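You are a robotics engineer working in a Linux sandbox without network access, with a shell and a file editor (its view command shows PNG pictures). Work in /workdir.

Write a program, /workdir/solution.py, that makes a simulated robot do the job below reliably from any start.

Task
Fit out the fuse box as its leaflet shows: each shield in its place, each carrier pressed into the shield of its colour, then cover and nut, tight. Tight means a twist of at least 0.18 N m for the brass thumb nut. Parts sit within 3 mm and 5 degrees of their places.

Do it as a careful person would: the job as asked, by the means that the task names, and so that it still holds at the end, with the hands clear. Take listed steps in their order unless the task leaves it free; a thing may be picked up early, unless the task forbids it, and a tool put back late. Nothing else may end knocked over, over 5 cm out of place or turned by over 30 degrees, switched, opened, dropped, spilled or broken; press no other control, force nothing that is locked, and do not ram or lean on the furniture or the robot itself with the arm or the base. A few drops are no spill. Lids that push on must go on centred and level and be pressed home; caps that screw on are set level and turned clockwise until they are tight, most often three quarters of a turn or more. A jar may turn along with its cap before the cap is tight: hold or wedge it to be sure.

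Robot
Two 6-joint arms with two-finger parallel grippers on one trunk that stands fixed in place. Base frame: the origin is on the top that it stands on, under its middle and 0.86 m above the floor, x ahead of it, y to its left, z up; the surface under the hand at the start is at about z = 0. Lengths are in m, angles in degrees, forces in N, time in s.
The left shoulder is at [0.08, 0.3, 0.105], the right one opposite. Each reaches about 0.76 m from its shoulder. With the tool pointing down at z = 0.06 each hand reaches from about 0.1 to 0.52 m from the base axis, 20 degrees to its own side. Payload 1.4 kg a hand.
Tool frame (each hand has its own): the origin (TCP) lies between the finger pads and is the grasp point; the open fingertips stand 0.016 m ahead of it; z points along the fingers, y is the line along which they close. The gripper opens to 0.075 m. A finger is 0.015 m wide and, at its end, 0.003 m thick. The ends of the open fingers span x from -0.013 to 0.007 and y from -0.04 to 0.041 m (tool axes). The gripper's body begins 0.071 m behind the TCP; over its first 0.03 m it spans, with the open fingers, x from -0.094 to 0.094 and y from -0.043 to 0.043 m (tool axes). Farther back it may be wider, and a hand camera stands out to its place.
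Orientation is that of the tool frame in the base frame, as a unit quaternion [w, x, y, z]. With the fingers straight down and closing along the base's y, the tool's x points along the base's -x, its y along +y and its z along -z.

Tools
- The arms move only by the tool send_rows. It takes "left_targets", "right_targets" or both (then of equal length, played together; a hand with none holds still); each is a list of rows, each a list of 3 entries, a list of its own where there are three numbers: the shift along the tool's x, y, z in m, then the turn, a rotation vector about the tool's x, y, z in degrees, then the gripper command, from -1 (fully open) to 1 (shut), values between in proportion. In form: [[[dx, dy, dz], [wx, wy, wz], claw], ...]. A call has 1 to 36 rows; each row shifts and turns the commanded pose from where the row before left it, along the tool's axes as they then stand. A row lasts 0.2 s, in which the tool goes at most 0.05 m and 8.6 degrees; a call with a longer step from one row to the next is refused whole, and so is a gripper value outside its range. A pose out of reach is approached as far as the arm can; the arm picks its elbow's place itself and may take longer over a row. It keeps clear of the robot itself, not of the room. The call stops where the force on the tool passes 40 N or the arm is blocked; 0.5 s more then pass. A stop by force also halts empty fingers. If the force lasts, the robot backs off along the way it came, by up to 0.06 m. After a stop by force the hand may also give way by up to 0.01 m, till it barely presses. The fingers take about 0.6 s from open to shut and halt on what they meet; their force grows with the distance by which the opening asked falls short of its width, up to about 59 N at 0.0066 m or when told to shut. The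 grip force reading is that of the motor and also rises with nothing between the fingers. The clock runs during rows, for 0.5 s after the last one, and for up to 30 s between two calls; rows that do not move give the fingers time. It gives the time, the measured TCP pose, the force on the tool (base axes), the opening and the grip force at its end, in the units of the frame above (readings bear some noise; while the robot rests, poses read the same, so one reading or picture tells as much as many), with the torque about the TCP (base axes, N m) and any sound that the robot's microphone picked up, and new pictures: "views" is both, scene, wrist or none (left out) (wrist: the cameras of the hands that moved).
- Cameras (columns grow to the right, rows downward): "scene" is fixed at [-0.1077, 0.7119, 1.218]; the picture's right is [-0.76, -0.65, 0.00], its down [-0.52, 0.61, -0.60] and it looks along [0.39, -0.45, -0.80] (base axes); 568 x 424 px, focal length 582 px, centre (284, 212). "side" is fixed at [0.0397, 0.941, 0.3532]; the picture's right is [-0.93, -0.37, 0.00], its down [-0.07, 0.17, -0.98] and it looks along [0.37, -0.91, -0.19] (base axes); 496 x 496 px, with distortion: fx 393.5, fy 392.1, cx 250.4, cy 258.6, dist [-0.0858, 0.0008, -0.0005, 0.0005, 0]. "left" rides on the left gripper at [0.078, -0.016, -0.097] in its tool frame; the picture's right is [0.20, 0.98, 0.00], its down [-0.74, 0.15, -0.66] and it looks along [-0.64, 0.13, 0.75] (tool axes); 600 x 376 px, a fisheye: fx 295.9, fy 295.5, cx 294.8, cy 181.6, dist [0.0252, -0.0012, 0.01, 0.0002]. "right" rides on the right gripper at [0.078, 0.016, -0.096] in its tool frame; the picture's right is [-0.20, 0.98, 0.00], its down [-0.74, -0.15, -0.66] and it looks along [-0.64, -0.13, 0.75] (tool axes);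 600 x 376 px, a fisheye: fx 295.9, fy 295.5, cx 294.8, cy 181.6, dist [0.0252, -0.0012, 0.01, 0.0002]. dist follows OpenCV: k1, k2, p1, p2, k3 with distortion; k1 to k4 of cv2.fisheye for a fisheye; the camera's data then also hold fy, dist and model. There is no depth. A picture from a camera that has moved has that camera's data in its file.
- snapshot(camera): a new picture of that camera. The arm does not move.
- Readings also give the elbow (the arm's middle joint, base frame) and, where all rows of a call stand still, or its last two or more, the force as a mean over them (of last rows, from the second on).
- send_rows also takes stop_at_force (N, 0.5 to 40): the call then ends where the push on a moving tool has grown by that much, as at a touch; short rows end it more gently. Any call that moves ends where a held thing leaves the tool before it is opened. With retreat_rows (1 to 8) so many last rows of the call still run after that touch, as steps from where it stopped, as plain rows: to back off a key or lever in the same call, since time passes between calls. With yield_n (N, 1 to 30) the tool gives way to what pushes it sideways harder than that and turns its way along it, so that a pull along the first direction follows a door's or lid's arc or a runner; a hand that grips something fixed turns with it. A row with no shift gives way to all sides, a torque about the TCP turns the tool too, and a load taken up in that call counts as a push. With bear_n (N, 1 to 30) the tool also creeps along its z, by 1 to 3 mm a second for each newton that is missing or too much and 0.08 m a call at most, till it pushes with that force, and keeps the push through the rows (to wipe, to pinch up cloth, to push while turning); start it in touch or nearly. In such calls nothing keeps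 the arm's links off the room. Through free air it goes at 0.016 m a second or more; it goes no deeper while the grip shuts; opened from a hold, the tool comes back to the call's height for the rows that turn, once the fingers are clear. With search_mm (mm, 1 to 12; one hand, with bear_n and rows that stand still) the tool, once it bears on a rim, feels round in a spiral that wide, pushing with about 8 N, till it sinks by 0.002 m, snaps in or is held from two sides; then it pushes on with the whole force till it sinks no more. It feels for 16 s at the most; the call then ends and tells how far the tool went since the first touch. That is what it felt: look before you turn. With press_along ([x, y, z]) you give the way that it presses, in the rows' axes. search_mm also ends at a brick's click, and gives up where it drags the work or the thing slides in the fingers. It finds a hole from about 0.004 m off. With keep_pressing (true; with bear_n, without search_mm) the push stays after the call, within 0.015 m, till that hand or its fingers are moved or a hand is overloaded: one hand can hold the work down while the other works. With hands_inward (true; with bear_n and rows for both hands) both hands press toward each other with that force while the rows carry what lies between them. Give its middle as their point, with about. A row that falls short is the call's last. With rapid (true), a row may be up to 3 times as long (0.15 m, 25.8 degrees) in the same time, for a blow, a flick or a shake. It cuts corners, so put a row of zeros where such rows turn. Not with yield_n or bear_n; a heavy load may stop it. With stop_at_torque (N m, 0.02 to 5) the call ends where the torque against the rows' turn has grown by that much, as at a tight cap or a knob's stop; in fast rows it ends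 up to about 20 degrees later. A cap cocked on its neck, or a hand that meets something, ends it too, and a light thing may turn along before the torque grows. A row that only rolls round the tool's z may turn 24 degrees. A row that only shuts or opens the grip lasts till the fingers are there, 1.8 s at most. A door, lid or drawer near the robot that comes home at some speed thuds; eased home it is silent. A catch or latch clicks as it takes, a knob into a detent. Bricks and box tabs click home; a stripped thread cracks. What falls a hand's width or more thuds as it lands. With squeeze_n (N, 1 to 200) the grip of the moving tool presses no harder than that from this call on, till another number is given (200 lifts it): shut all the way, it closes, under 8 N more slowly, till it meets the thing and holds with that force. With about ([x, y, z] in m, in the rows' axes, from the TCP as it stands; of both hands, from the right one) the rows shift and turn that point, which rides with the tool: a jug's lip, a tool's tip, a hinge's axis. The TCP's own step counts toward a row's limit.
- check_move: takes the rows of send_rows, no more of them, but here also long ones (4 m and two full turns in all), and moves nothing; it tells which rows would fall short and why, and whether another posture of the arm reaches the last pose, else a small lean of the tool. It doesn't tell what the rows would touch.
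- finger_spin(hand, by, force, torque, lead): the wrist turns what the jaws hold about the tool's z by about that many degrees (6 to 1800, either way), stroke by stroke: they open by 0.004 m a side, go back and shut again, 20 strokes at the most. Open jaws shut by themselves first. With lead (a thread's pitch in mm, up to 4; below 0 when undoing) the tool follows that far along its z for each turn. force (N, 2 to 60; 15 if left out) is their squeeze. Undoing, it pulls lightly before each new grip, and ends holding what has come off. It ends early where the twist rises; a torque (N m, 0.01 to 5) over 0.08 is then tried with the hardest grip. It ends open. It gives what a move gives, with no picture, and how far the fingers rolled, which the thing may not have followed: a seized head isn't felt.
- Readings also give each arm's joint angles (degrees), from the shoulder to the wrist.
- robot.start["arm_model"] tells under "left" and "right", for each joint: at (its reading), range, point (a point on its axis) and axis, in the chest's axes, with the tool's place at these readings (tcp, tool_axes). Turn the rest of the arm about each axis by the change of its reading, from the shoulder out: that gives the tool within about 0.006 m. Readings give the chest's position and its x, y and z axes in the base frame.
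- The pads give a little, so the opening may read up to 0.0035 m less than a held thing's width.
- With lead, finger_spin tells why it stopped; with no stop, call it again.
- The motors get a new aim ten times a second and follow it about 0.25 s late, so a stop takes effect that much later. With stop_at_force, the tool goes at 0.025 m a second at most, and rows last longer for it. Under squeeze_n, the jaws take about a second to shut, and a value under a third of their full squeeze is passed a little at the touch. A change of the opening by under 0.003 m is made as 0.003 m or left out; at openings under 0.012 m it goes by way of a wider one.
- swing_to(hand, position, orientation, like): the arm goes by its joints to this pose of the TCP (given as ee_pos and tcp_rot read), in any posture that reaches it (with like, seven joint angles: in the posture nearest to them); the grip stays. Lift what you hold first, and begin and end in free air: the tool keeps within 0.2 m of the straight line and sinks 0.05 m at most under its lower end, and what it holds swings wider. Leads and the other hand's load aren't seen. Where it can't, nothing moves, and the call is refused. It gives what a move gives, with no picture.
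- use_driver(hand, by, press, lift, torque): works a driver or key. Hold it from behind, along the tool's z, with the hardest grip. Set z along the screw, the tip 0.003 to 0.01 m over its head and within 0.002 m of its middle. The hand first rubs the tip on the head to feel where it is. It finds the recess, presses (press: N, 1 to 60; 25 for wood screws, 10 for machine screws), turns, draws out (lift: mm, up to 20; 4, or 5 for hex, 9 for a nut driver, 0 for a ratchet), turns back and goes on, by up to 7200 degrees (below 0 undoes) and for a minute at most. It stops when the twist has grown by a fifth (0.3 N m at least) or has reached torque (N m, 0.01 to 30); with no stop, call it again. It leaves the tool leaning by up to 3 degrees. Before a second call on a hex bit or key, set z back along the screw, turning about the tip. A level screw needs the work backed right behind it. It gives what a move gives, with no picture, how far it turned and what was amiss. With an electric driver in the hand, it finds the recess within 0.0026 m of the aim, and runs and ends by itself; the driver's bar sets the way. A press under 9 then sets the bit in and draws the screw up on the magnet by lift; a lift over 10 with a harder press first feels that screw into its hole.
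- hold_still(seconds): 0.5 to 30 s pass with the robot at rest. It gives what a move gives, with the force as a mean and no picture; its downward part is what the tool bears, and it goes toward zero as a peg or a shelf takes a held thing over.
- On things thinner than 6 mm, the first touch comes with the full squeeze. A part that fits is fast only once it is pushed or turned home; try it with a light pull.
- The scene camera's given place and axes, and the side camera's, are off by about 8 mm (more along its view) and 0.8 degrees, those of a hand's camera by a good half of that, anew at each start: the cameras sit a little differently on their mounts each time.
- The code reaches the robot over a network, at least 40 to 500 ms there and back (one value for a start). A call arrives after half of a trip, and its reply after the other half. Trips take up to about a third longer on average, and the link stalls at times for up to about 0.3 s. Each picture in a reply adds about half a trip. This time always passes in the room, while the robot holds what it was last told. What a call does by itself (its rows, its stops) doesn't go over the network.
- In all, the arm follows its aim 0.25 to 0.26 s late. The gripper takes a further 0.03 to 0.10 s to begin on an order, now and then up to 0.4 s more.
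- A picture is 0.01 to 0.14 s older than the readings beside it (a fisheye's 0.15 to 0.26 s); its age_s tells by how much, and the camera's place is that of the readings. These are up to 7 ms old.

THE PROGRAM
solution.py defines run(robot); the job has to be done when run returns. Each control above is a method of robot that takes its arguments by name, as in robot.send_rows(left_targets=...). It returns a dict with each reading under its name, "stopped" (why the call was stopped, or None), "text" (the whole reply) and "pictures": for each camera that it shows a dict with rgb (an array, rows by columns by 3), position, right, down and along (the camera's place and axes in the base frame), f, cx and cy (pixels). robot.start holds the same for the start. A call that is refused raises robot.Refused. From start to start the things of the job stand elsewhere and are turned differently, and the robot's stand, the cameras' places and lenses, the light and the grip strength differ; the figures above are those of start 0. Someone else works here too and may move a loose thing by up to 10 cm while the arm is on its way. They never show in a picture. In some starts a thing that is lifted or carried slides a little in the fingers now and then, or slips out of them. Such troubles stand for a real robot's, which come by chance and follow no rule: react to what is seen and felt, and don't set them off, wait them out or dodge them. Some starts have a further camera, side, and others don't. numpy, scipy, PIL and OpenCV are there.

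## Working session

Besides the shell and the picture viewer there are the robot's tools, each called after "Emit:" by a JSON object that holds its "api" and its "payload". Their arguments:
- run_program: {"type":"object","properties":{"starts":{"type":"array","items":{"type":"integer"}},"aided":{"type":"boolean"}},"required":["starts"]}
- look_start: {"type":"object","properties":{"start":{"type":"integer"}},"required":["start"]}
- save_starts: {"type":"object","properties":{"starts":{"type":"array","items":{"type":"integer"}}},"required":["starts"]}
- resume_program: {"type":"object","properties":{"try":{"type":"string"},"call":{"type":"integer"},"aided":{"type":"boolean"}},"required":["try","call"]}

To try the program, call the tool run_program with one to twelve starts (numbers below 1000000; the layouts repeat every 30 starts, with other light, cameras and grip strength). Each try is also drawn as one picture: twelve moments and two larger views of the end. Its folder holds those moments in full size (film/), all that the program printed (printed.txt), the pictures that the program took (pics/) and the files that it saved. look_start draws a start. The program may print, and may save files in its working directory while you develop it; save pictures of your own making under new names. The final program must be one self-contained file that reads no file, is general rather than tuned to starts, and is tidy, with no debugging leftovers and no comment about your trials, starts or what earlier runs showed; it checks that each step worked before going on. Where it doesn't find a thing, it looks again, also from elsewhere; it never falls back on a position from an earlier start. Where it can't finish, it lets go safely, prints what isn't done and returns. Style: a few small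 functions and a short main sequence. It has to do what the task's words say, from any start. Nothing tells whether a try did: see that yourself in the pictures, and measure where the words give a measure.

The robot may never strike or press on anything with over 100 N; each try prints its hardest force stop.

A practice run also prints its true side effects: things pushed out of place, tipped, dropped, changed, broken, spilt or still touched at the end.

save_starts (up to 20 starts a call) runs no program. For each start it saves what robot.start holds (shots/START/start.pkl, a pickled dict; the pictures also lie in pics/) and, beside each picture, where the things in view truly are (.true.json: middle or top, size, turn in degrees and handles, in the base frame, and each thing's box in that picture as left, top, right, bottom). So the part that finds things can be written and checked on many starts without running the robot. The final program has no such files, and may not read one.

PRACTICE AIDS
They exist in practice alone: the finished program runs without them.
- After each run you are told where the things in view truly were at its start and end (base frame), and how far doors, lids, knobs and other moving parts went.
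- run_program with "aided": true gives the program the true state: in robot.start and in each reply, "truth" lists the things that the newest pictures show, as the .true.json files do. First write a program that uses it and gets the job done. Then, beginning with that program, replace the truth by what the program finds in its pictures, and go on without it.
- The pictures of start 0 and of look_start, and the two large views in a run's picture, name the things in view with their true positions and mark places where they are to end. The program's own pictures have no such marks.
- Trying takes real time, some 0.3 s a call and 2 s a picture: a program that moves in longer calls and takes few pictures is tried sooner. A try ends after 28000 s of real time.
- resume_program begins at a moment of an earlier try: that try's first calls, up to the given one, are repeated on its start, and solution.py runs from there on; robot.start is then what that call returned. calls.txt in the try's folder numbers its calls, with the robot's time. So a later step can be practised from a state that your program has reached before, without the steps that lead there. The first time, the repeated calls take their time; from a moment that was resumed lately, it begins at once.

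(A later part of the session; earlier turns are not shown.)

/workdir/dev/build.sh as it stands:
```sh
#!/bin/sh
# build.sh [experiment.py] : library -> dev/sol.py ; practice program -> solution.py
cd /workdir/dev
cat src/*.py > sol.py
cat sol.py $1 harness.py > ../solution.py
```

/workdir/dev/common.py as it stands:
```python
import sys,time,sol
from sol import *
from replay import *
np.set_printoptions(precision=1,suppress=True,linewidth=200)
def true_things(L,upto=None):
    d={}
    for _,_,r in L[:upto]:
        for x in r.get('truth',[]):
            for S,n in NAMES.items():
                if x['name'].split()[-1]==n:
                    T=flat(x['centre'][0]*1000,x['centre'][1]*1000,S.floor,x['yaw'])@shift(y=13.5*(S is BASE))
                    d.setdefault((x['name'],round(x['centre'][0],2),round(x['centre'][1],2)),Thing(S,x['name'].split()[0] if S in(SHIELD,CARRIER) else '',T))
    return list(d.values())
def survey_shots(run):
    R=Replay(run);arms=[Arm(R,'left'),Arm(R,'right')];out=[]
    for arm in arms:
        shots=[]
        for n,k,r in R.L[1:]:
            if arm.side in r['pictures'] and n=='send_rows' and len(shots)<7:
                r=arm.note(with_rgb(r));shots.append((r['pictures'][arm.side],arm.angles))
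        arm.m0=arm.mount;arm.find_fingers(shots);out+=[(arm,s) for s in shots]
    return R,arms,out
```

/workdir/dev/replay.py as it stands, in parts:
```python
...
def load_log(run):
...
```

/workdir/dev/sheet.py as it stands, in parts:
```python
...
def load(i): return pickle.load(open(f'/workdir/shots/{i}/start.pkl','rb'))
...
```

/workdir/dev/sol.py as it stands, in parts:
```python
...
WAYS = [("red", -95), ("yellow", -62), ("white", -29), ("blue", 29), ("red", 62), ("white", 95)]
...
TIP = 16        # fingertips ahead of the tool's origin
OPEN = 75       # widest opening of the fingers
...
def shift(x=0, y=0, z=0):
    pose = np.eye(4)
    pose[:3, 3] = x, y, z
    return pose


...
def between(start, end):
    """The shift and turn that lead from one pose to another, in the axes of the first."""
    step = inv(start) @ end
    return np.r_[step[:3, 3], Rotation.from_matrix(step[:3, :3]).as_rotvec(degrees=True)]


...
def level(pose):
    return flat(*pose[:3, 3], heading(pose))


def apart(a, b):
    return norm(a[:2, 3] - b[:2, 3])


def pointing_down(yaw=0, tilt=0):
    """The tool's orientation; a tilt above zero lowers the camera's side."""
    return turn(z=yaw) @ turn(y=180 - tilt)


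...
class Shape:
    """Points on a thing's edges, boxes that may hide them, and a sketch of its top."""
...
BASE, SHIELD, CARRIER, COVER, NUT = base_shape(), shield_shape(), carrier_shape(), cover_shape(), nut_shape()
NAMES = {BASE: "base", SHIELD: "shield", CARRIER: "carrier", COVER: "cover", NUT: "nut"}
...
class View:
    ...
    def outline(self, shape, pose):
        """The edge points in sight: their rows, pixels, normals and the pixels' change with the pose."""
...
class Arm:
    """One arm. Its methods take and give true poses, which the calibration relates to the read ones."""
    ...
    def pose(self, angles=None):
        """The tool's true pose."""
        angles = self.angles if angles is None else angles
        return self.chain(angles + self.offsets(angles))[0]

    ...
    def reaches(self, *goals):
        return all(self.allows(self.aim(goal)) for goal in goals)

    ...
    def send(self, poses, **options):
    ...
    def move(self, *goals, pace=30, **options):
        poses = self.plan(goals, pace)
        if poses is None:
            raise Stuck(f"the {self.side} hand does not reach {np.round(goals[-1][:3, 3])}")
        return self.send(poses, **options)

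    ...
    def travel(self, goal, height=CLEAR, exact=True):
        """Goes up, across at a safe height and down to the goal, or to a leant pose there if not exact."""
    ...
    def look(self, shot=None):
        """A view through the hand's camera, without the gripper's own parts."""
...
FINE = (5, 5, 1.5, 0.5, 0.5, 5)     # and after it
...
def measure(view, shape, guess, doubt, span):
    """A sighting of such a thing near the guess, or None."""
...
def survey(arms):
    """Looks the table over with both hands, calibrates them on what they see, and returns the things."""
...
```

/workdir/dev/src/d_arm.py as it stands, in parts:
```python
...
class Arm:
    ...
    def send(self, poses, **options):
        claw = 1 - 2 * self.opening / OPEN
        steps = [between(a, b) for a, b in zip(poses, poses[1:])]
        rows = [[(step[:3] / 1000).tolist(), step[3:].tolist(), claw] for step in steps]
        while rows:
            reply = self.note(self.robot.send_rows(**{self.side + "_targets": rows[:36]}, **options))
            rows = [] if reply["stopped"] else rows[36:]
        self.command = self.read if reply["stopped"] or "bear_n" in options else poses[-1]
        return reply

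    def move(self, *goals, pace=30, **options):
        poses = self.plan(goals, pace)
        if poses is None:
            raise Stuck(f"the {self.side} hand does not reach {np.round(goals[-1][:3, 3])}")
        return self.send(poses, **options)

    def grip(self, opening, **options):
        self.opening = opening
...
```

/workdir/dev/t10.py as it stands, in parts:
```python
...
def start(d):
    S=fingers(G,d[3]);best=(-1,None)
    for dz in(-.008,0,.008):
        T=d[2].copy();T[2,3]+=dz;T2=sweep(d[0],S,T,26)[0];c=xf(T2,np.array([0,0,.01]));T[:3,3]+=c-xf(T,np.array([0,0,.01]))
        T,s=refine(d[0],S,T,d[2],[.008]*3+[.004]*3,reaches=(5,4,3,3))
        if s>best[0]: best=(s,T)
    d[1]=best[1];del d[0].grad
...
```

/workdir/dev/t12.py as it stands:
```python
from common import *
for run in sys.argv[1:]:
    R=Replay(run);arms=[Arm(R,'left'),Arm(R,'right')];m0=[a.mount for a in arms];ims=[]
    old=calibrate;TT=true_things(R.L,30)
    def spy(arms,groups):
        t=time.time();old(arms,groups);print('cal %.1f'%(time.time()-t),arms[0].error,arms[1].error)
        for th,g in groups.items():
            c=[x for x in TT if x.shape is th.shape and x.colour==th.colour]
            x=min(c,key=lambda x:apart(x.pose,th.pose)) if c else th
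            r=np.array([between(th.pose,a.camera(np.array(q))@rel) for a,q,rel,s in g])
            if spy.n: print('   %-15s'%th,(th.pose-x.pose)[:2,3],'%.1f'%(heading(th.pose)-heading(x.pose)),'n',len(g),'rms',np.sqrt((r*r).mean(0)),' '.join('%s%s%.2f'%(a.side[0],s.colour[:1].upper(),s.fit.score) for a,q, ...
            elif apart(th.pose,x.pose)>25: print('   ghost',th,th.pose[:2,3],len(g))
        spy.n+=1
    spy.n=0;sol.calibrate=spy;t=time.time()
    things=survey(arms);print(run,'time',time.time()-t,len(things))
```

Emit:
{"api": "run_program", "payload": {"starts": [0,3,7], "aided": true}}

```text
start 0: the program ran to its end; ended at 48 s after 28 calls; force stops 0; side effects: none; picture: runs/006_start0/film.png
truly, at the start (base frame, m): fuse box base middle [0.234, 0.183, 0.044], turned -91.0 degrees; red fuse shield middle [0.28, -0.063, 0.01], turned -90.0 degrees; yellow fuse shield middle [0.208, -0.008, 0.01], turned -90.0 degrees; white fuse shield middle [0.352, -0.063, 0.01], turned -90.0 degrees; blue fuse shield middle [0.352, -0.008, 0.01], turned -90.0 degrees; red fuse shield middle [0.208, -0.063, 0.01], turned -90.0 degrees; white fuse shield middle [0.28, -0.008, 0.01], turned -90.0 degrees; fuse box cover middle [0.416, 0.22, 0.023], turned -96.0 degrees; red fuse carrier middle [0.315, -0.167, 0.029], turned -90.0 degrees; yellow fuse carrier middle [0.395, -0.223, 0.029], turned -90.0 degrees; white fuse carrier middle [0.235, -0.223, 0.029], turned -90.0 degrees; blue fuse carrier middle [0.235, -0.167, 0.029], turned -90.0 degrees; red fuse carrier middle [0.395, -0.167, 0.029], turned -90.0 degrees; white fuse carrier middle [0.315, -0.223, 0.029], turned -90.0 degrees; brass thumb nut middle [0.178, -0.195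, 0.011], turned -90.0 degrees; carrier tray middle [0.29, -0.195, 0.013], turned -90.0 degrees
truly, at the end (base frame, m): fuse box base middle [0.234, 0.183, 0.044], turned -91.0 degrees; red fuse shield middle [0.28, -0.063, 0.01], turned -90.0 degrees; yellow fuse shield middle [0.208, -0.008, 0.01], turned -90.0 degrees; white fuse shield middle [0.352, -0.063, 0.01], turned -90.0 degrees; blue fuse shield middle [0.352, -0.008, 0.01], turned -90.0 degrees; red fuse shield middle [0.208, -0.063, 0.01], turned -90.0 degrees; white fuse shield middle [0.28, -0.008, 0.01], turned -90.0 degrees; fuse box cover middle [0.416, 0.22, 0.023], turned -96.0 degrees; red fuse carrier middle [0.315, -0.167, 0.029], turned -90.0 degrees; yellow fuse carrier middle [0.395, -0.223, 0.029], turned -90.0 degrees; white fuse carrier middle [0.235, -0.223, 0.029], turned -90.0 degrees; blue fuse carrier middle [0.235, -0.167, 0.029], turned -90.0 degrees; red fuse carrier middle [0.395, -0.167, 0.029], turned -90.0 degrees; white fuse carrier middle [0.315, -0.223, 0.029], turned -90.0 degrees; brass thumb nut middle [0.178, -0.195, 0.011], turned -90.0 degrees; carrier tray middle [0.29, -0.195, 0.013], turned -90.0 degrees
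calls 29 cpu 1 real 58

start 3: the program ran to its end; ended at 44 s after 28 calls; force stops 0; side effects: none; picture: runs/006_start3/film.png
truly, at the start (base frame, m): fuse box base middle [0.237, 0.237, 0.044], turned -92.0 degrees; red fuse shield middle [0.28, -0.013, 0.01], turned -90.0 degrees; yellow fuse shield middle [0.208, 0.042, 0.01], turned -90.0 degrees; white fuse shield middle [0.352, -0.013, 0.01], turned -90.0 degrees; blue fuse shield middle [0.352, 0.042, 0.01], turned -90.0 degrees; red fuse shield middle [0.208, -0.013, 0.01], turned -90.0 degrees; white fuse shield middle [0.28, 0.042, 0.01], turned -90.0 degrees; fuse box cover middle [0.415, 0.253, 0.023], turned -85.0 degrees; red fuse carrier middle [0.315, -0.128, 0.029], turned -89.0 degrees; yellow fuse carrier middle [0.396, -0.181, 0.029], turned -89.0 degrees; white fuse carrier middle [0.236, -0.184, 0.029], turned -89.0 degrees; blue fuse carrier middle [0.235, -0.129, 0.029], turned -89.0 degrees; red fuse carrier middle [0.395, -0.126, 0.029], turned -89.0 degrees; white fuse carrier middle [0.316, -0.183, 0.029], turned -89.0 degrees; brass thumb nut middle [0.178, -0.158, 0.011], turned -89.0 degrees; carrier tray middle [0.29, -0.156, 0.013], turned -89.0 degrees
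truly, at the end (base frame, m): fuse box base middle [0.237, 0.237, 0.044], turned -92.0 degrees; red fuse shield middle [0.28, -0.013, 0.01], turned -90.0 degrees; yellow fuse shield middle [0.208, 0.042, 0.01], turned -90.0 degrees; white fuse shield middle [0.352, -0.013, 0.01], turned -90.0 degrees; blue fuse shield middle [0.352, 0.042, 0.01], turned -90.0 degrees; red fuse shield middle [0.208, -0.013, 0.01], turned -90.0 degrees; white fuse shield middle [0.28, 0.042, 0.01], turned -90.0 degrees; fuse box cover middle [0.415, 0.253, 0.023], turned -85.0 degrees; red fuse carrier middle [0.315, -0.128, 0.029], turned -89.0 degrees; yellow fuse carrier middle [0.396, -0.181, 0.029], turned -89.0 degrees; white fuse carrier middle [0.236, -0.184, 0.029], turned -89.0 degrees; blue fuse carrier middle [0.235, -0.129, 0.029], turned -89.0 degrees; red fuse carrier middle [0.395, -0.126, 0.029], turned -89.0 degrees; white fuse carrier middle [0.316, -0.183, 0.029], turned -89.0 degrees; brass thumb nut middle [0.178, -0.158, 0.011], turned -89.0 degrees; carrier tray middle [0.29, -0.156, 0.013], turned -89.0 degrees
calls 29 cpu 1 real 57

start 7: the program ran to its end; ended at 55 s after 28 calls; force stops 0; side effects: none; picture: runs/006_start7/film.png
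truly, at the start (base frame, m): fuse box base middle [0.242, 0.195, 0.044], turned -92.0 degrees; red fuse shield middle [0.28, -0.063, 0.01], turned -90.0 degrees; yellow fuse shield middle [0.208, -0.008, 0.01], turned -90.0 degrees; white fuse shield middle [0.352, -0.063, 0.01], turned -90.0 degrees; blue fuse shield middle [0.352, -0.008, 0.01], turned -90.0 degrees; red fuse shield middle [0.208, -0.063, 0.01], turned -90.0 degrees; white fuse shield middle [0.28, -0.008, 0.01], turned -90.0 degrees; fuse box cover middle [0.411, 0.206, 0.023], turned -90.0 degrees; red fuse carrier middle [0.315, -0.167, 0.029], turned -90.0 degrees; yellow fuse carrier middle [0.395, -0.223, 0.029], turned -90.0 degrees; white fuse carrier middle [0.235, -0.223, 0.029], turned -90.0 degrees; blue fuse carrier middle [0.235, -0.167, 0.029], turned -90.0 degrees; red fuse carrier middle [0.395, -0.167, 0.029], turned -90.0 degrees; white fuse carrier middle [0.315, -0.223, 0.029], turned -90.0 degrees; brass thumb nut middle [0.178, -0.195, 0.011], turned -90.0 degrees; carrier tray middle [0.29, -0.195, 0.013], turned -90.0 degrees
truly, at the end (base frame, m): fuse box base middle [0.242, 0.195, 0.044], turned -92.0 degrees; red fuse shield middle [0.28, -0.063, 0.01], turned -90.0 degrees; yellow fuse shield middle [0.208, -0.008, 0.01], turned -90.0 degrees; white fuse shield middle [0.352, -0.063, 0.01], turned -90.0 degrees; blue fuse shield middle [0.352, -0.008, 0.01], turned -90.0 degrees; red fuse shield middle [0.208, -0.063, 0.01], turned -90.0 degrees; white fuse shield middle [0.28, -0.008, 0.01], turned -90.0 degrees; fuse box cover middle [0.411, 0.206, 0.023], turned -90.0 degrees; red fuse carrier middle [0.315, -0.167, 0.029], turned -90.0 degrees; yellow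 fuse carrier middle [0.395, -0.223, 0.029], turned -90.0 degrees; white fuse carrier middle [0.235, -0.223, 0.029], turned -90.0 degrees; blue fuse carrier middle [0.235, -0.167, 0.029], turned -90.0 degrees; red fuse carrier middle [0.395, -0.167, 0.029], turned -90.0 degrees; white fuse carrier middle [0.315, -0.223, 0.029], turned -90.0 degrees; brass thumb nut middle [0.178, -0.195, 0.011], turned -90.0 degrees; carrier tray middle [0.29, -0.195, 0.013], turned -90.0 degrees
calls 29 cpu 1 real 64
```

```bash
cd /workdir/dev; python t12.py 006_start0 006_start3 2>&1 | tail -60; python mont.py 2>&1 | tail -3; cat mont.py
```

```text
cal 3.7 [-0.5 -0.4 -0.4  0.7 -2.3  0.9  0.8 -0.1  0.2 -0.4 -0. ] [ 0.1 -0.8  0.6 -0.1  0.7 -0.5  0.7  0.1  0.1 -0.2  0. ]
   ghost white carrier [198.3 240. ] 2
   ghost white carrier [195.1 117.6] 1
cal 2.0 [-0.7 -0.2 -0.4  0.6 -2.4  0.5  0.7 -0.1  0.4 -0.3  0.1] [-0.  -0.7  0.5 -0.2  0.7 -0.5  0.5  0.1  0.1 -0.3  0. ]
   yellow shield   [-0.1 -1. ] -0.2 n 4 rms [0.4 0.2 0.5 0.6 0.3 0.3] rY0.87 rY0.78 rY0.75 lY0.72
   white shield    [ 0.1 -1.6] -0.1 n 7 rms [1.8 1.5 2.1 1.5 3.  0.5] rW0.84 rW0.79 lW0.79 rW0.78 rW0.76 lW0.73 lW0.71
   blue shield     [ 0.7 -1.7] -0.2 n 5 rms [0.5 0.8 0.8 0.4 1.6 0.2] rB0.84 rB0.83 rB0.73 lB0.63 lB0.62
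   red shield      [ 0.3 -1.6] -0.3 n 6 rms [0.8 0.4 1.1 0.7 1.2 0.5] rR0.82 rR0.80 rR0.79 rR0.78 lR0.70 lR0.52
   cover           [-0.3 -1.4] 0.0 n 3 rms [0.5 1.1 0.8 0.1 0.2 0.3] l0.79 l0.76 l0.70
   white shield    [ 0.6 -2.3] -0.4 n 6 rms [1.9 1.  1.9 1.2 1.3 1.3] rW0.77 rW0.77 lW0.75 rW0.74 rW0.66 lW0.63
   nut             [-2.3 -2.3] 65.0 n 1 rms [4.4 1.8 9.1 0.5 0.8 9.8] r0.77
   red shield      [-0.3 -1.4] -0.1 n 4 rms [0.6 0.2 0.4 0.5 1.7 0.2] rR0.77 rR0.76 lR0.73 rR0.71
   red carrier     [-0.5 -3.3] -0.3 n 5 rms [2.6 1.3 1.8 1.  1.9 0.5] rR0.76 rR0.71 rR0.71 rR0.61 lR0.51
   base            [-0.5 -2.9] -0.6 n 5 rms [3.1 1.2 2.7 0.2 0.3 0.2] l0.71 l0.63 l0.63 l0.59 l0.54
   blue carrier    [-0.6 -3. ] -0.5 n 3 rms [1.5 1.  0.2 1.  1.5 0.6] rB0.71 rB0.65 rB0.60
   red carrier     [-0.6 -3.8] -0.2 n 4 rms [2.2 2.7 2.2 1.  1.2 1. ] rR0.67 rR0.63 rR0.61 rR0.55
   white carrier   [-0.7 -2.4] -0.7 n 3 rms [0.6 0.6 1.4 1.  0.8 0.2] rW0.66 rW0.62 rW0.62
   white carrier   [-0.7 -2.5] -0.5 n 3 rms [0.7 0.3 1.2 0.8 0.5 0.3] rW0.65 rW0.64 rW0.60
   yellow carrier  [-0.4 -3. ] -0.4 n 3 rms [0.7 1.6 1.5 0.7 0.2 0.6] rY0.61 rY0.60 rY0.54
006_start0 time 40.59965753555298 15
cal 4.6 [-2.   0.4  0.1  4.1  0.9 -3.7 -0.   0.1  0.4  0.1  0.1] [ 2.9 -1.1  0.5 -1.4  2.   1.2  1.1  0.1 -0.  -0.2 -0.2]
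   ghost white carrier [183.8 321.3] 1
   ghost white carrier [327.1  24.3] 1
   ghost white carrier [268.6 103.8] 1
cal 2.6 [-2.1  0.4  0.1  4.2  0.9 -3.8  0.1  0.1  0.4  0.1  0.2] [ 3.  -1.4  0.9 -1.7  2.   1.3  1.   0.3 -0.1 -0.1 -0.2]
   cover           [-16.7  16.6] 1.7 n 3 rms [1.  0.5 1.1 0.  0.2 0.1] l0.87 l0.83 l0.81
   blue shield     [-10.7  12.9] 2.0 n 8 rms [1.4 1.  1.8 1.3 0.9 0.6] rB0.86 lB0.83 rB0.79 lB0.78 rB0.73 lB0.72 lB0.65 rB0.65
   red shield      [-9.3  9.6] 2.1 n 6 rms [0.7 0.4 1.1 0.8 0.8 0.4] rR0.84 lR0.77 rR0.75 rR0.75 rR0.74 lR0.65
   yellow shield   [-11.8   7.2] 2.0 n 10 rms [0.6 0.4 1.2 1.4 0.5 1. ] lY0.84 lY0.83 rY0.82 rY0.82 rY0.81 rY0.81 lY0.78 lY0.77 rY0.74 rY0.74
   white shield    [-11.1  10.1] 1.9 n 7 rms [1.1 0.9 1.8 2.2 1.1 0.6] rW0.83 rW0.82 lW0.80 lW0.79 lW0.78 lW0.78 rW0.69
   white shield    [-9.1 12.2] 2.2 n 5 rms [1.8 0.6 1.9 1.  1.3 0.6] rW0.82 rW0.78 rW0.76 lW0.73 lW0.68
   red shield      [-9.9  6.5] 2.2 n 8 rms [0.8 0.4 0.7 0.6 1.1 0.4] rR0.81 rR0.81 rR0.81 rR0.80 lR0.78 lR0.78 rR0.76 rR0.76
   nut             [-5.2  2.4] -10.3 n 1 rms [ 5.4  1.9  9.3  0.   0.6 30.9] r0.78
   white carrier   [-2.6  9.3] 2.0 n 4 rms [2.  1.  1.7 0.8 2.3 0.3] rW0.72 rW0.69 rW0.63 rW0.63
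   white carrier   [-2.7  5.8] 2.2 n 3 rms [0.9 1.5 1.9 1.6 1.  0.5] rW0.72 rW0.71 rW0.62
   base            [-17.4  10.8] 2.0 n 4 rms [1.2 1.1 2.4 0.6 0.2 0.2] l0.68 l0.62 l0.61 l0.59
   yellow carrier  [-2.3 11.7] 2.4 n 3 rms [0.9 1.6 0.8 1.1 1.3 0.7] rY0.67 rY0.53 rY0.53
   red carrier     [-4.6  9.2] 2.5 n 6 rms [3.4 2.2 1.8 2.  2.5 1.3] rR0.66 rR0.64 rR0.59 lR0.53 rR0.53 rR0.50
   red carrier     [-5.1 12.5] 2.5 n 3 rms [0.6 1.4 1.  1.2 0.9 0.8] rR0.66 rR0.57 rR0.56
   blue carrier    [-4.4  5.1] 2.7 n 3 rms [1.5 1.4 1.6 1.6 2.3 0.2] rB0.60 rB0.60 rB0.54
006_start3 time 43.76368045806885 15
    out,s,c=sys.argv[1],float(sys.argv[2]),int(sys.argv[3])
            ~~~~~~~~^^^
IndexError: list index out of range
import sys,cv2,numpy as np
# mont.py out scale cols files...
out,s,c=sys.argv[1],float(sys.argv[2]),int(sys.argv[3])
ims=[]
for f in sys.argv[4:]:
    a=cv2.imread(f); a=cv2.resize(a,None,fx=s,fy=s,interpolation=cv2.INTER_CUBIC if s>1 else cv2.INTER_AREA)
    cv2.putText(a,f.split('/')[-1][:-4],(5,a.shape[0]-8),0,0.5,(0,255,0),1); ims.append(a)
H=max(a.shape[0] for a in ims);W=max(a.shape[1] for a in ims)
S=np.zeros((-(-len(ims)//c)*H,c*W,3),np.uint8)
for k,a in enumerate(ims): S[k//c*H:k//c*H+a.shape[0],k%c*W:k%c*W+a.shape[1]]=a
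cv2.imwrite(out,S)
```

```bash
cd /workdir/dev; ls ../runs/006_start0/pics/*.png | tr '\n' ' '; P=../runs/006_start0/pics; F=($(ls $P/0*[1-9]*_*.png | grep -v 000_)); python mont.py t.png 1 2 ${F[3]} ${F[4]} ${F[8]} ${F[9]}
```

```text
../runs/006_start0/pics/000_left.png ../runs/006_start0/pics/000_right.png ../runs/006_start0/pics/000_scene.png ../runs/006_start0/pics/000_side.png ../runs/006_start0/pics/002_left.png ../runs/006_start0/pics/004_left.png ../runs/006_start0/pics/007_left.png ../runs/006_start0/pics/010_left.png ../runs/006_start0/pics/012_left.png ../runs/006_start0/pics/015_left.png ../runs/006_start0/pics/017_left.png ../runs/006_start0/pics/020_right.png ../runs/006_start0/pics/022_right.png ../runs/006_start0/pics/025_right.png ../runs/006_start0/pics/027_right.png ../runs/006_start0/pics/030_right.png ../runs/006_start0/pics/032_right.png ../runs/006_start0/pics/035_right.png 
```

View /workdir/dev/t.png

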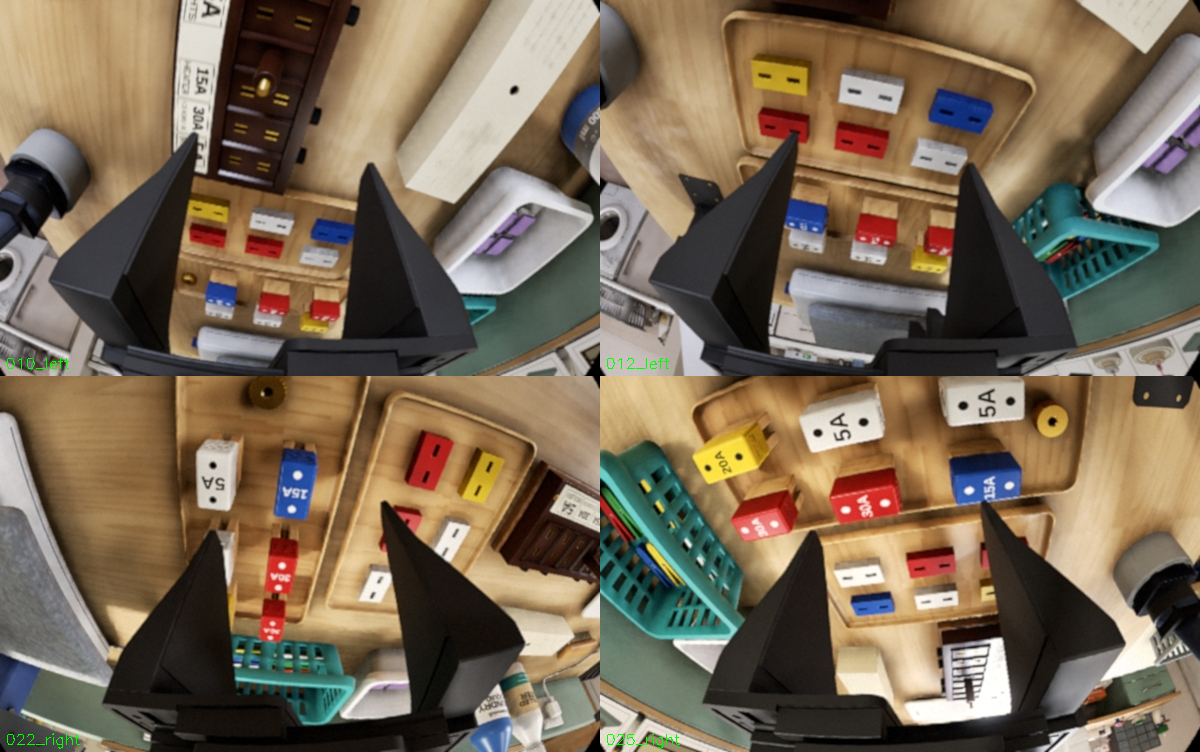

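```bash
cd /workdir/dev; python - <<'E'
import cv2,pickle,numpy as np,glob
s=pickle.load(open('../shots/0/start.pkl','rb')) if glob.glob('../shots/0/start.pkl') else None
print(sorted(glob.glob('../shots/*'))[:40])
a=s['pictures']['scene']['rgb'][...,::-1]
c=a[30:240,0:240]
cv2.imwrite('t.png',cv2.resize(c,None,fx=4,fy=4,interpolation=cv2.INTER_CUBIC))
from replay import *
L=load_log('006_start0');print(L[0][2]['truth'][:2])
E
```

```text
['../shots/0', '../shots/1', '../shots/10', '../shots/11', '../shots/12', '../shots/13', '../shots/14', '../shots/15', '../shots/16', '../shots/17', '../shots/18', '../shots/19', '../shots/2', '../shots/20', '../shots/21', '../shots/22', '../shots/23', '../shots/24', '../shots/25', '../shots/26', '../shots/27', '../shots/28', '../shots/29', '../shots/3', '../shots/4', '../shots/5', '../shots/6', '../shots/7', '../shots/8', '../shots/9']
[{'name': 'fuse box base', 'centre': [0.234, 0.183, 0.044], 'size': [0.25, 0.115, 0.088], 'yaw': -91.0, 'tilt': 0, 'foot_top_z': [0.0, 0.088]}, {'name': 'red fuse shield', 'centre': [0.28, -0.063, 0.01], 'size': [0.026, 0.046, 0.012], 'yaw': -90.0, 'tilt': 0, 'foot_top_z': [0.004, 0.016]}]
```

View /workdir/dev/t.png

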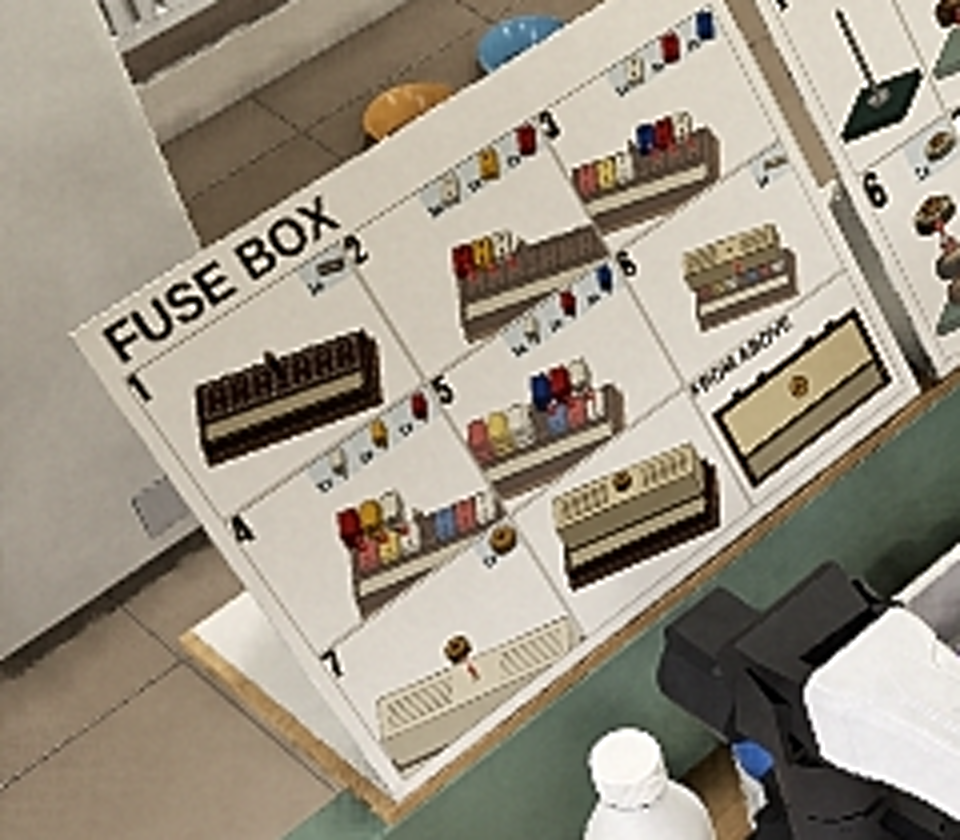

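```bash
cd /workdir/dev
cat > harness.py <<'E'

# practice only: records every call of the robot
import pickle as _pickle, time as _time, traceback as _tb, io as _io, os as _os
np.set_printoptions(precision=1,suppress=True,linewidth=200)
class Recorder:
    def __init__(s,robot):
        s._r=robot;s.start=robot.start;s.Refused=robot.Refused;s.log=[('start',{},robot.start)];s.truth={}
    def __getattr__(s,name):
        f=getattr(s._r,name)
        def call(**k):
            r=f(**k);s.log.append((name,k,r));return r
        return call
    def save(s):
        out=[]
        for name,k,r in s.log:
            r=dict(r)
            if name!='start': r['pictures']={c:{a:b for a,b in p.items() if a!='rgb'} for c,p in r.get('pictures',{}).items()}
            out.append((name,k,r))
        _pickle.dump(out,open('log.pkl','wb'))
def save_state(name,obj):
    class P(_pickle.Pickler):
        def persistent_id(s,o):
            if isinstance(o,Shape): return NAMES.get(o)
            if isinstance(o,Recorder): return 'robot'
            if isinstance(o,type) and o.__name__ in globals() and globals()[o.__name__] is o and o.__module__==Shape.__module__: return 'class '+o.__name__
    P(open(name+'.state','wb')).dump(obj);note('state',name,'after call',len(REC.log)-1)
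def load_state(path,robot):
    class U(_pickle.Unpickler):
        def persistent_load(s,k):
            return robot if k=='robot' else globals()[k[6:]] if k.startswith('class ') else {n:S for S,n in NAMES.items()}[k]
    return U(open('/workdir/runs/'+path+'.state','rb')).load()
def note(*a):
    with open('notes.txt','a') as f: print('[%d]'%(len(REC.log)-1),*a,file=f)
_main=run
def run(robot):
    global REC
    REC=rec=Recorder(robot);t=_time.time()
    try: _main(rec)
    except Exception: _tb.print_exc()
    finally: rec.save();print('calls',len(rec.log),'cpu',round(_time.process_time()),'real',round(_time.time()-t))
E
cat > x2.py <<'E'

GRIPS = {SHIELD: (6, 46), CARRIER: (14, 44), COVER: (22, 58.6), NUT: (10, 25.2)}
def hold(arm, shape, tilt):
    yaw = 0 if arm.side == "left" else 180
    return shift(z=shape.size[2] - GRIPS[shape][0]) @ pointing_down(yaw, tilt) @ shift(z=-TIP)
import os
def show(view,items,name):
    z=2;im=cv2.resize((255*(view.rgb.clip(0,255)/255.)**0.7).astype(np.uint8),None,fx=z,fy=z,interpolation=cv2.INTER_CUBIC)
    for S,T in items:
        for u in (view.outline(S,T)[1]+0.5)*z-0.5: cv2.circle(im,tuple(np.rint(u*16).astype(int)),13,(0,255,0),-1,cv2.LINE_AA,4)
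    cv2.imwrite('v%03d_%s.jpg'%(len(REC.log)-1,name),im[...,::-1])
def truth(word):
    for n,k,r in REC.log[::-1]:
        if r.get('truth'): return [(x['name'],x['centre'],x['yaw'],x['tilt']) for x in r['truth'] if word in x['name']]
def pick(arm, thing, squeeze=20):
    S=thing.shape
    for tilt in (0,5,10,15,20,25,30):
        grip=hold(arm,S,tilt)
        if arm.reaches(*[shift(*d)@thing.pose@grip for d in ((0,0,0),(8,8,25),(8,-8,25),(-8,8,25),(-8,-8,25))]): break
    note('pick',thing,arm.side,'tilt',tilt)
    arm.opening=min(OPEN,GRIPS[S][1]+16)
    arm.travel(shift(z=GRIPS[S][0]+15)@thing.pose@grip)
    for up in (GRIPS[S][0]+4,0):
        view=arm.look();seen=measure(view,S,thing.pose,FINE,10)
        note('  seen',seen.fit.score.round(2),between(thing.pose,seen.fit.pose));show(view,[(S,seen.fit.pose)],'pick')
        thing.pose=level(seen.fit.pose)
        arm.move(shift(z=up)@thing.pose@grip,pace=10)
        note('  off',between(shift(z=up)@thing.pose@grip,arm.pose()))
    r=arm.grip(0,squeeze_n=squeeze);note('  width',arm.width,r[arm.side+'_grip_force'],arm.force)
    arm.load,arm.grasp=thing,inv(arm.pose())@thing.pose
    arm.move(shift(z=30)@arm.pose(),pace=10)
    view=arm.look();seen=measure(view,S,arm.pose()@arm.grasp,(2,2,2,3,3,3),6)
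    note('  held',seen.fit.score.round(2),between(arm.pose()@arm.grasp,seen.fit.pose),arm.width);show(view,[(S,seen.fit.pose)],'held')
    arm.grasp=inv(arm.pose())@seen.fit.pose
def line_up(arm,base,seat,up,things):
    S=arm.load.shape
    view=arm.look();held=view.fit(S,arm.pose()@arm.grasp,(2,2,2,1,1,1))
    note('  held',held.score.round(2),between(arm.pose()@arm.grasp,held.pose))
    arm.grasp=inv(arm.pose())@held.pose
    view.blockers=[(S,held.pose)]+[(t.shape,t.pose) for t in things if t is not arm.load and t is not base and apart(t.pose,base.pose)<130]
    fit=view.fit(BASE,base.pose,(5,5,5,1,1,2),12,(-1,0,1));fit=view.fit(BASE,fit.pose,(5,5,5,1,1,2))
    note('  base',round(fit.score,2),fit.count,between(base.pose,fit.pose),'rel',between(fit.pose@seat,held.pose))
    base.pose=fit.pose
    show(view,[(BASE,fit.pose)],'base')
    if up is not None: arm.move(base.pose@seat@shift(z=up)@inv(arm.grasp),pace=8)
def place_shield(arm,base,x,things):
    seat=shift(x=x)
    arm.travel(base.pose@seat@shift(z=25)@inv(arm.grasp))
    for up in (10,8): line_up(arm,base,seat,up,things)
    r=arm.move(base.pose@seat@shift(z=0)@inv(arm.grasp),pace=3)
    note('  down',between(base.pose@seat,arm.pose()@arm.grasp),arm.force)
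    r=arm.send([arm.command]*4,bear_n=4,press_along=(arm.pose()[2,:3]*-1).tolist())
    note('  bear',between(base.pose@seat,arm.pose()@arm.grasp),arm.force,r['text'][:0])
    line_up(arm,base,seat,None,things)
    thing=arm.load;thing.pose=arm.pose()@arm.grasp
    arm.grip(GRIPS[SHIELD][1]+8);arm.load=None
    arm.move(shift(z=25)@arm.pose(),pace=10)
    view=arm.look();f=view.fit(SHIELD,thing.pose,(3,3,3,2,2,2));view.blockers=[(SHIELD,f.pose)];b=view.fit(BASE,base.pose,(5,5,5,1,1,2))
    note('  placed',round(f.score,2),between(b.pose@seat,f.pose),truth(thing.colour+' fuse shield'),truth('base'));show(view,[(SHIELD,f.pose),(BASE,b.pose)],'placed')
    thing.pose=f.pose;base.pose=b.pose
def run(robot):
    arms=L,R=[Arm(robot,'left'),Arm(robot,'right')]
    things=survey(arms);save_state('survey',(arms,things))
    base=[t for t in things if t.shape is BASE][0]
    left=sorted([t for t in things if t.shape is SHIELD],key=lambda t:-t.pose[1,3]+t.pose[0,3]*0.2)
    for k,(colour,x) in enumerate(WAYS):
        thing=[t for t in left if t.colour==colour][0];left.remove(thing)
        arm=L if k<5 else R
        if k==5: L.travel(shift(280,300,135)@pointing_down(-80),exact=False)
        pick(arm,thing)
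        if k==5:
            save_state('six',(arms,things));return
        place_shield(arm,base,x,things)
E
./build.sh x2.py
```

```text
(no output)
```

Emit:
{"api": "run_program", "payload": {"starts": [0], "aided": true}}

```text
start 0: the program ran to its end; ended at 89 s after 34 calls; force stops 0; side effects: none; picture: runs/007_start0/film.png
truly, at the start (base frame, m): fuse box base middle [0.234, 0.183, 0.044], turned -91.0 degrees; red fuse shield middle [0.28, -0.063, 0.01], turned -90.0 degrees; yellow fuse shield middle [0.208, -0.008, 0.01], turned -90.0 degrees; white fuse shield middle [0.352, -0.063, 0.01], turned -90.0 degrees; blue fuse shield middle [0.352, -0.008, 0.01], turned -90.0 degrees; red fuse shield middle [0.208, -0.063, 0.01], turned -90.0 degrees; white fuse shield middle [0.28, -0.008, 0.01], turned -90.0 degrees; fuse box cover middle [0.416, 0.22, 0.023], turned -96.0 degrees; red fuse carrier middle [0.315, -0.167, 0.029], turned -90.0 degrees; yellow fuse carrier middle [0.395, -0.223, 0.029], turned -90.0 degrees; white fuse carrier middle [0.235, -0.223, 0.029], turned -90.0 degrees; blue fuse carrier middle [0.235, -0.167, 0.029], turned -90.0 degrees; red fuse carrier middle [0.395, -0.167, 0.029], turned -90.0 degrees; white fuse carrier middle [0.315, -0.223, 0.029], turned -90.0 degrees; brass thumb nut middle [0.178, -0.195, 0.011], turned -90.0 degrees; carrier tray middle [0.29, -0.195, 0.013], turned -90.0 degrees
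truly, at the end (base frame, m): fuse box base middle [0.234, 0.183, 0.044], turned -91.0 degrees; red fuse shield middle [0.28, -0.063, 0.01], turned -90.0 degrees; yellow fuse shield middle [0.208, -0.008, 0.01], turned -90.0 degrees; white fuse shield middle [0.352, -0.063, 0.01], turned -90.0 degrees; blue fuse shield middle [0.352, -0.008, 0.01], turned -90.0 degrees; red fuse shield middle [0.208, -0.063, 0.01], turned -90.0 degrees; white fuse shield middle [0.28, -0.008, 0.01], turned -90.0 degrees; fuse box cover middle [0.416, 0.22, 0.023], turned -96.0 degrees; red fuse carrier middle [0.315, -0.167, 0.029], turned -90.0 degrees; yellow fuse carrier middle [0.395, -0.223, 0.029], turned -90.0 degrees; white fuse carrier middle [0.235, -0.223, 0.029], turned -90.0 degrees; blue fuse carrier middle [0.235, -0.167, 0.029], turned -90.0 degrees; red fuse carrier middle [0.395, -0.167, 0.029], turned -90.0 degrees; white fuse carrier middle [0.315, -0.223, 0.029], turned -90.0 degrees; brass thumb nut middle [0.178, -0.195, 0.011], turned -90.0 degrees; shield tray middle [0.28, -0.035, 0.007], turned -90.0 degrees
Traceback (most recent call last):
  File "solution.py", line 740, in run
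    try: _main(rec)
         ~~~~~^^^^^
  File "solution.py", line 699, in run
    pick(arm,thing)
    ~~~~^^^^^^^^^^^
  File "solution.py", line 660, in pick
    arm.move(shift(z=30)@arm.pose(),pace=10)
    ~~~~~~~~^^^^^^^^^^^^^^^^^^^^^^^^^^^^^^^^
  File "solution.py", line 480, in move
    raise Stuck(f"the {self.side} hand does not reach {np.round(goals[-1][:3, 3])}")
<run_path>.Stuck: the left hand does not reach [213. -36. 144.]
calls 35 cpu 41 real 119
```

```bash
cd /workdir/runs/007_start0; cat notes.txt; cat calls.txt | tail -8 | cut -c1-300; python - <<'E'
import pickle
L=pickle.load(open('log.pkl','rb'))
for n,k,r in L[-6:]:
    print(n,{a:b for a,b in k.items() if 'targets' not in a},len(k.get('left_targets',[])),r['time'],r['left_ee_pos'],r['left_joint angles'],r['stopped'])
print(L[-1][2]['text'])
E
```

```text
[28] state survey after call 28
[28] pick red shield left tilt 0
[30]   seen 0.6 [-1.6  2.   1.5  0.  -0.3 -0. ]
[31]   off [ 25.3   3.1 -78.4   0.3  -0.3  -1.1]
[32]   seen 0.63 [-0.2  0.3  0.5 -0.  -0.2  0.1]
[33]   off [ 26.1   2.5 -86.3   0.4  -0.   -0.8]
[34]   width 0.0 4.2 [ 0.7 -0.8  0. ]
27 46.5 s send_rows
28 47.4 s send_rows
29 80.7 s send_rows
30 81.6 s send_rows
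31 82.6 s send_rows
32 83.5 s send_rows
33 84.6 s send_rows
34 89.2 s send_rows
send_rows {} 17 80.7 [0.2145, -0.0374, 0.1183] [68.8, 31.4, 0.0, 65.9, 81.9, 92.1, -21.7] None
send_rows {'views': 'wrist'} 1 81.6 [0.2146, -0.0375, 0.1183] [68.8, 31.4, 0.0, 65.9, 81.9, 92.1, -21.7] None
send_rows {} 2 82.6 [0.2149, -0.0378, 0.1174] [68.8, 31.6, 0.0, 65.9, 81.9, 92.1, -21.7] None
send_rows {'views': 'wrist'} 1 83.5 [0.2149, -0.0378, 0.1174] [68.8, 31.6, 0.0, 65.8, 81.9, 92.1, -21.7] None
send_rows {} 2 84.6 [0.2146, -0.0369, 0.1158] [68.8, 31.6, 0.0, 66.2, 81.8, 92.1, -21.7] None
send_rows {'squeeze_n': 20} 2 89.2 [0.215, -0.0359, 0.1159] [68.7, 31.6, 0.0, 66.4, 81.8, 92.2, -21.7] None
time: 89.2
left_ee_pos: [0.215, -0.0359, 0.1159]
left_tcp_rot: [0.009, 0.71, 0.704, 0.017]
left_contact_force: [0.7, -0.8, 0.0]
left_mean force: [-0.22, 0.41, -0.19]
left_moment: [0.01, 0.02, 0.02]
left_grip_width: 0.0
left_grip_force: 4.2
left_joint angles: [68.7, 31.6, 0.0, 66.4, 81.8, 92.2, -21.7]
left_elbow: [0.117, 0.1529, 0.3303]
right_ee_pos: [0.247, -0.1893, 0.1303]
right_tcp_rot: [0.001, -0.086, 0.996, -0.002]
right_contact_force: [-0.1, 0.4, 0.2]
right_mean force: [0.18, 0.05, 0.05]
right_moment: [0.0, 0.0, 0.0]
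right_grip_width: 0.075
right_grip_force: 0.0
right_joint angles: [27.3, -2.9, 0.0, 106.1, 76.7, 90.2, 17.5]
right_elbow: [0.0658, -0.2971, 0.3689]
left joints allow a turn about the tool's z of: [100.0, 0.0]
chest position: [-0.0002, -0.0001, 0.1049]
chest axes: [[1.0, 0.0, 0.0], [0.0, 1.0, 0.0], [0.0, 0.0, 1.0]]
```

```bash
cd /workdir/runs/007_start0; python - <<'E'
import pickle,numpy as np
L=pickle.load(open('log.pkl','rb'))
n,k,r=L[29]
print(r['text'][:900]); print(r.keys())
for x in k['left_targets']: print(np.round(np.array(x[0])*1000,1),np.round(x[1],1))
print(L[14][2]['left_ee_pos'],L[14][2]['left_joint angles'])
print(L[0][2]['arm_model']['left']['range'])
E
```

```text
time: 80.7
left_ee_pos: [0.2145, -0.0374, 0.1183]
left_tcp_rot: [0.013, 0.71, 0.704, 0.014]
left_contact_force: [-0.4, 2.3, -1.1]
left_moment: [-0.03, 0.01, 0.0]
left_grip_width: 0.0621
left_grip_force: 0.1
left_joint angles: [68.8, 31.4, 0.0, 65.9, 81.9, 92.1, -21.7]
left_elbow: [0.1169, 0.1531, 0.3299]
left hand out of reach, approached as far as the arm can: row 13 (row 13: the arm would meet the other arm; short by 0.027 m and 1.0 degrees)
right_ee_pos: [0.2469, -0.1892, 0.1303]
right_tcp_rot: [0.001, -0.086, 0.996, -0.001]
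right_contact_force: [-0.2, -0.3, 0.0]
right_moment: [-0.01, -0.01, -0.01]
right_grip_width: 0.075
right_grip_force: 0.0
right_joint angles: [27.3, -2.9, 0.0, 106.1, 76.7, 90.1, 17.5]
right_elbow: [0.0658, -0.2971, 0.3689]
left joints allow a turn about the tool's z of: [100.0, 0.0]
chest position: [-0.0002, -0.0001, 0.1049]
chest axes: [[1.0, 0.0, 0.0], [0.0, 1.0
dict_keys(['stopped', 'text', 'time', 'left_ee_pos', 'left_tcp_rot', 'left_contact_force', 'left_moment', 'left_grip_width', 'left_grip_force', 'left_joint angles', 'left_elbow', 'left hand out of reach, approached as far as the arm can', 'right_ee_pos', 'right_tcp_rot', 'right_contact_force', 'right_moment', 'right_grip_width', 'right_grip_force', 'right_joint angles', 'right_elbow', "left joints allow a turn about the tool's z of", 'chest position', 'chest axes', 'truth', 'pictures'])
[ 1.3  3.2 -0.3] [-0.2 -0.  -0.6]
[ 0. -0.  0.] [ 0.  0. -0.]
[-29.8 -12.3   1.5] [-0.2  0.   1.1]
[-30.  -11.8   1.5] [-0.2  0.   1.1]
[-30.2 -11.2   1.4] [-0.2  0.   1.1]
[-30.4 -10.6   1.4] [-0.2  0.   1.1]
[-30.6 -10.1   1.4] [-0.2  0.   1.1]
[-30.8  -9.5   1.3] [-0.2  0.   1.1]
[-31.   -8.9   1.3] [-0.2  0.   1.1]
[-31.1  -8.3   1.3] [-0.2  0.   1.1]
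[-31.3  -7.7   1.2] [-0.2  0.   1.1]
[-31.4  -7.2   1.2] [-0.2  0.   1.1]
[-31.6  -6.6   1.2] [-0.2  0.   1.1]
[0. 0. 0.] [ 0. -0. -0.]
[-0.2 -1.5 34.5] [0. 0. 0.]
[-0.2 -1.5 34.5] [0. 0. 0.]
[0. 0. 0.] [-0. -0. -0.]
[0.2829, 0.2818, 0.1353] [15.0, -7.3, 0.0, 109.1, 78.0, 90.1, -64.4]
[[-148.0, 173.0], [-88.0, 118.0], [0.0, 0.0], [2.0, 175.0], [-88.0, 88.0], [2.0, 178.0], [-118.0, 118.0]]
```

```bash
cd /workdir/dev; python - <<'E'
s=open('src/d_arm.py').read()
s=s.replace('''        while rows:
            reply = self.note(self.robot.send_rows(**{self.side + "_targets": rows[:36]}, **options))
            rows = [] if reply["stopped"] else rows[36:]
        self.command = self.read if reply["stopped"] or "bear_n" in options else poses[-1]
        return reply
''','''        while rows:
            reply = self.note(self.robot.send_rows(**{self.side + "_targets": rows[:36]}, **options))
            reply["stopped"] = reply["stopped"] or ("out of reach" if "out of reach" in reply["text"] else None)
            rows = [] if reply["stopped"] else rows[36:]
        self.command = self.read if reply["stopped"] or "bear_n" in options else poses[-1]
        return reply

    def renew_command(self):
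        """Rows count from the commanded pose, which is known only roughly after a touch; this sets it anew."""
        x, y, z, w = Rotation.from_matrix(self.command[:3, :3]).as_quat()
        position = (self.command[:3, 3] / 1000).tolist()
        self.note(self.robot.swing_to(hand=self.side, position=position, orientation=[w, x, y, z]))
''')
open('src/d_arm.py','w').write(s)
s=open('x2.py').read()
s=s.replace("""    arms=L,R=[Arm(robot,'left'),Arm(robot,'right')]
    things=survey(arms);save_state('survey',(arms,things))
""","""    arms,things=load_state('007_start0/survey',robot);L,R=arms
    R.travel(shift(300,-245,130)@pointing_down(0),exact=False)
""")
s=s.replace("""    arm.move(shift(z=25)@arm.pose(),pace=10)
""","""    arm.move(shift(z=25)@arm.pose(),pace=10);arm.renew_command()
""")
open('x2.py','w').write(s)
E
./build.sh x2.py
```

```text
(no output)
```

Emit:
{"api": "resume_program", "payload": {"try": "runs/007_start0", "call": 28, "aided": true}}

```text
start 0: the program ran to its end; ended at 84 s after 23 calls; force stops 0; side effects: none; picture: runs/008_start0/film.png
truly, at the start (base frame, m): fuse box base middle [0.234, 0.183, 0.044], turned -91.0 degrees; red fuse shield middle [0.28, -0.063, 0.01], turned -90.0 degrees; yellow fuse shield middle [0.208, -0.008, 0.01], turned -90.0 degrees; white fuse shield middle [0.352, -0.063, 0.01], turned -90.0 degrees; blue fuse shield middle [0.352, -0.008, 0.01], turned -90.0 degrees; red fuse shield middle [0.208, -0.063, 0.01], turned -90.0 degrees; white fuse shield middle [0.28, -0.008, 0.01], turned -90.0 degrees; fuse box cover middle [0.416, 0.22, 0.023], turned -96.0 degrees; red fuse carrier middle [0.315, -0.167, 0.029], turned -90.0 degrees; yellow fuse carrier middle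 [0.395, -0.223, 0.029], turned -90.0 degrees; white fuse carrier middle [0.235, -0.223, 0.029], turned -90.0 degrees; blue fuse carrier middle [0.235, -0.167, 0.029], turned -90.0 degrees; red fuse carrier middle [0.395, -0.167, 0.029], turned -90.0 degrees; white fuse carrier middle [0.315, -0.223, 0.029], turned -90.0 degrees; brass thumb nut middle [0.178, -0.195, 0.011], turned -90.0 degrees; carrier tray middle [0.29, -0.195, 0.013], turned -90.0 degrees
truly, at the end (base frame, m): fuse box base middle [0.234, 0.183, 0.044], turned -91.0 degrees; red fuse shield middle [0.28, -0.062, 0.01], turned -90.0 degrees; yellow fuse shield middle [0.198, -0.073, 0.01], turned -89.0 degrees; white fuse shield middle [0.352, -0.062, 0.01], turned -90.0 degrees; blue fuse shield middle [0.352, -0.007, 0.01], turned -90.0 degrees; red fuse shield middle [0.25, 0.274, 0.042], turned -91.0 degrees; white fuse shield middle [0.28, -0.007, 0.01], turned -90.0 degrees; fuse box cover middle [0.416, 0.22, 0.023], turned -96.0 degrees; red fuse carrier middle [0.315, -0.167, 0.029], turned -90.0 degrees; yellow fuse carrier middle [0.395, -0.223, 0.029], turned -90.0 degrees; white fuse carrier middle [0.235, -0.223, 0.029], turned -90.0 degrees; blue fuse carrier middle [0.235, -0.167, 0.029], turned -90.0 degrees; red fuse carrier middle [0.395, -0.167, 0.029], turned -90.0 degrees; white fuse carrier middle [0.315, -0.223, 0.029], turned -90.0 degrees; brass thumb nut middle [0.178, -0.195, 0.011], turned -90.0 degrees; shield tray middle [0.28, -0.035, 0.007], turned -90.0 degrees
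Traceback (most recent call last):
  File "solution.py", line 747, in run
    try: _main(rec)
         ~~~~~^^^^^
  File "solution.py", line 706, in run
    pick(arm,thing)
    ~~~~^^^^^^^^^^^
  File "solution.py", line 661, in pick
    note('  seen',seen.fit.score.round(2),between(thing.pose,seen.fit.pose));show(view,[(S,seen.fit.pose)],'pick')
                  ^^^^^^^^
AttributeError: 'NoneType' object has no attribute 'fit'
calls 24 cpu 1 real 54
```

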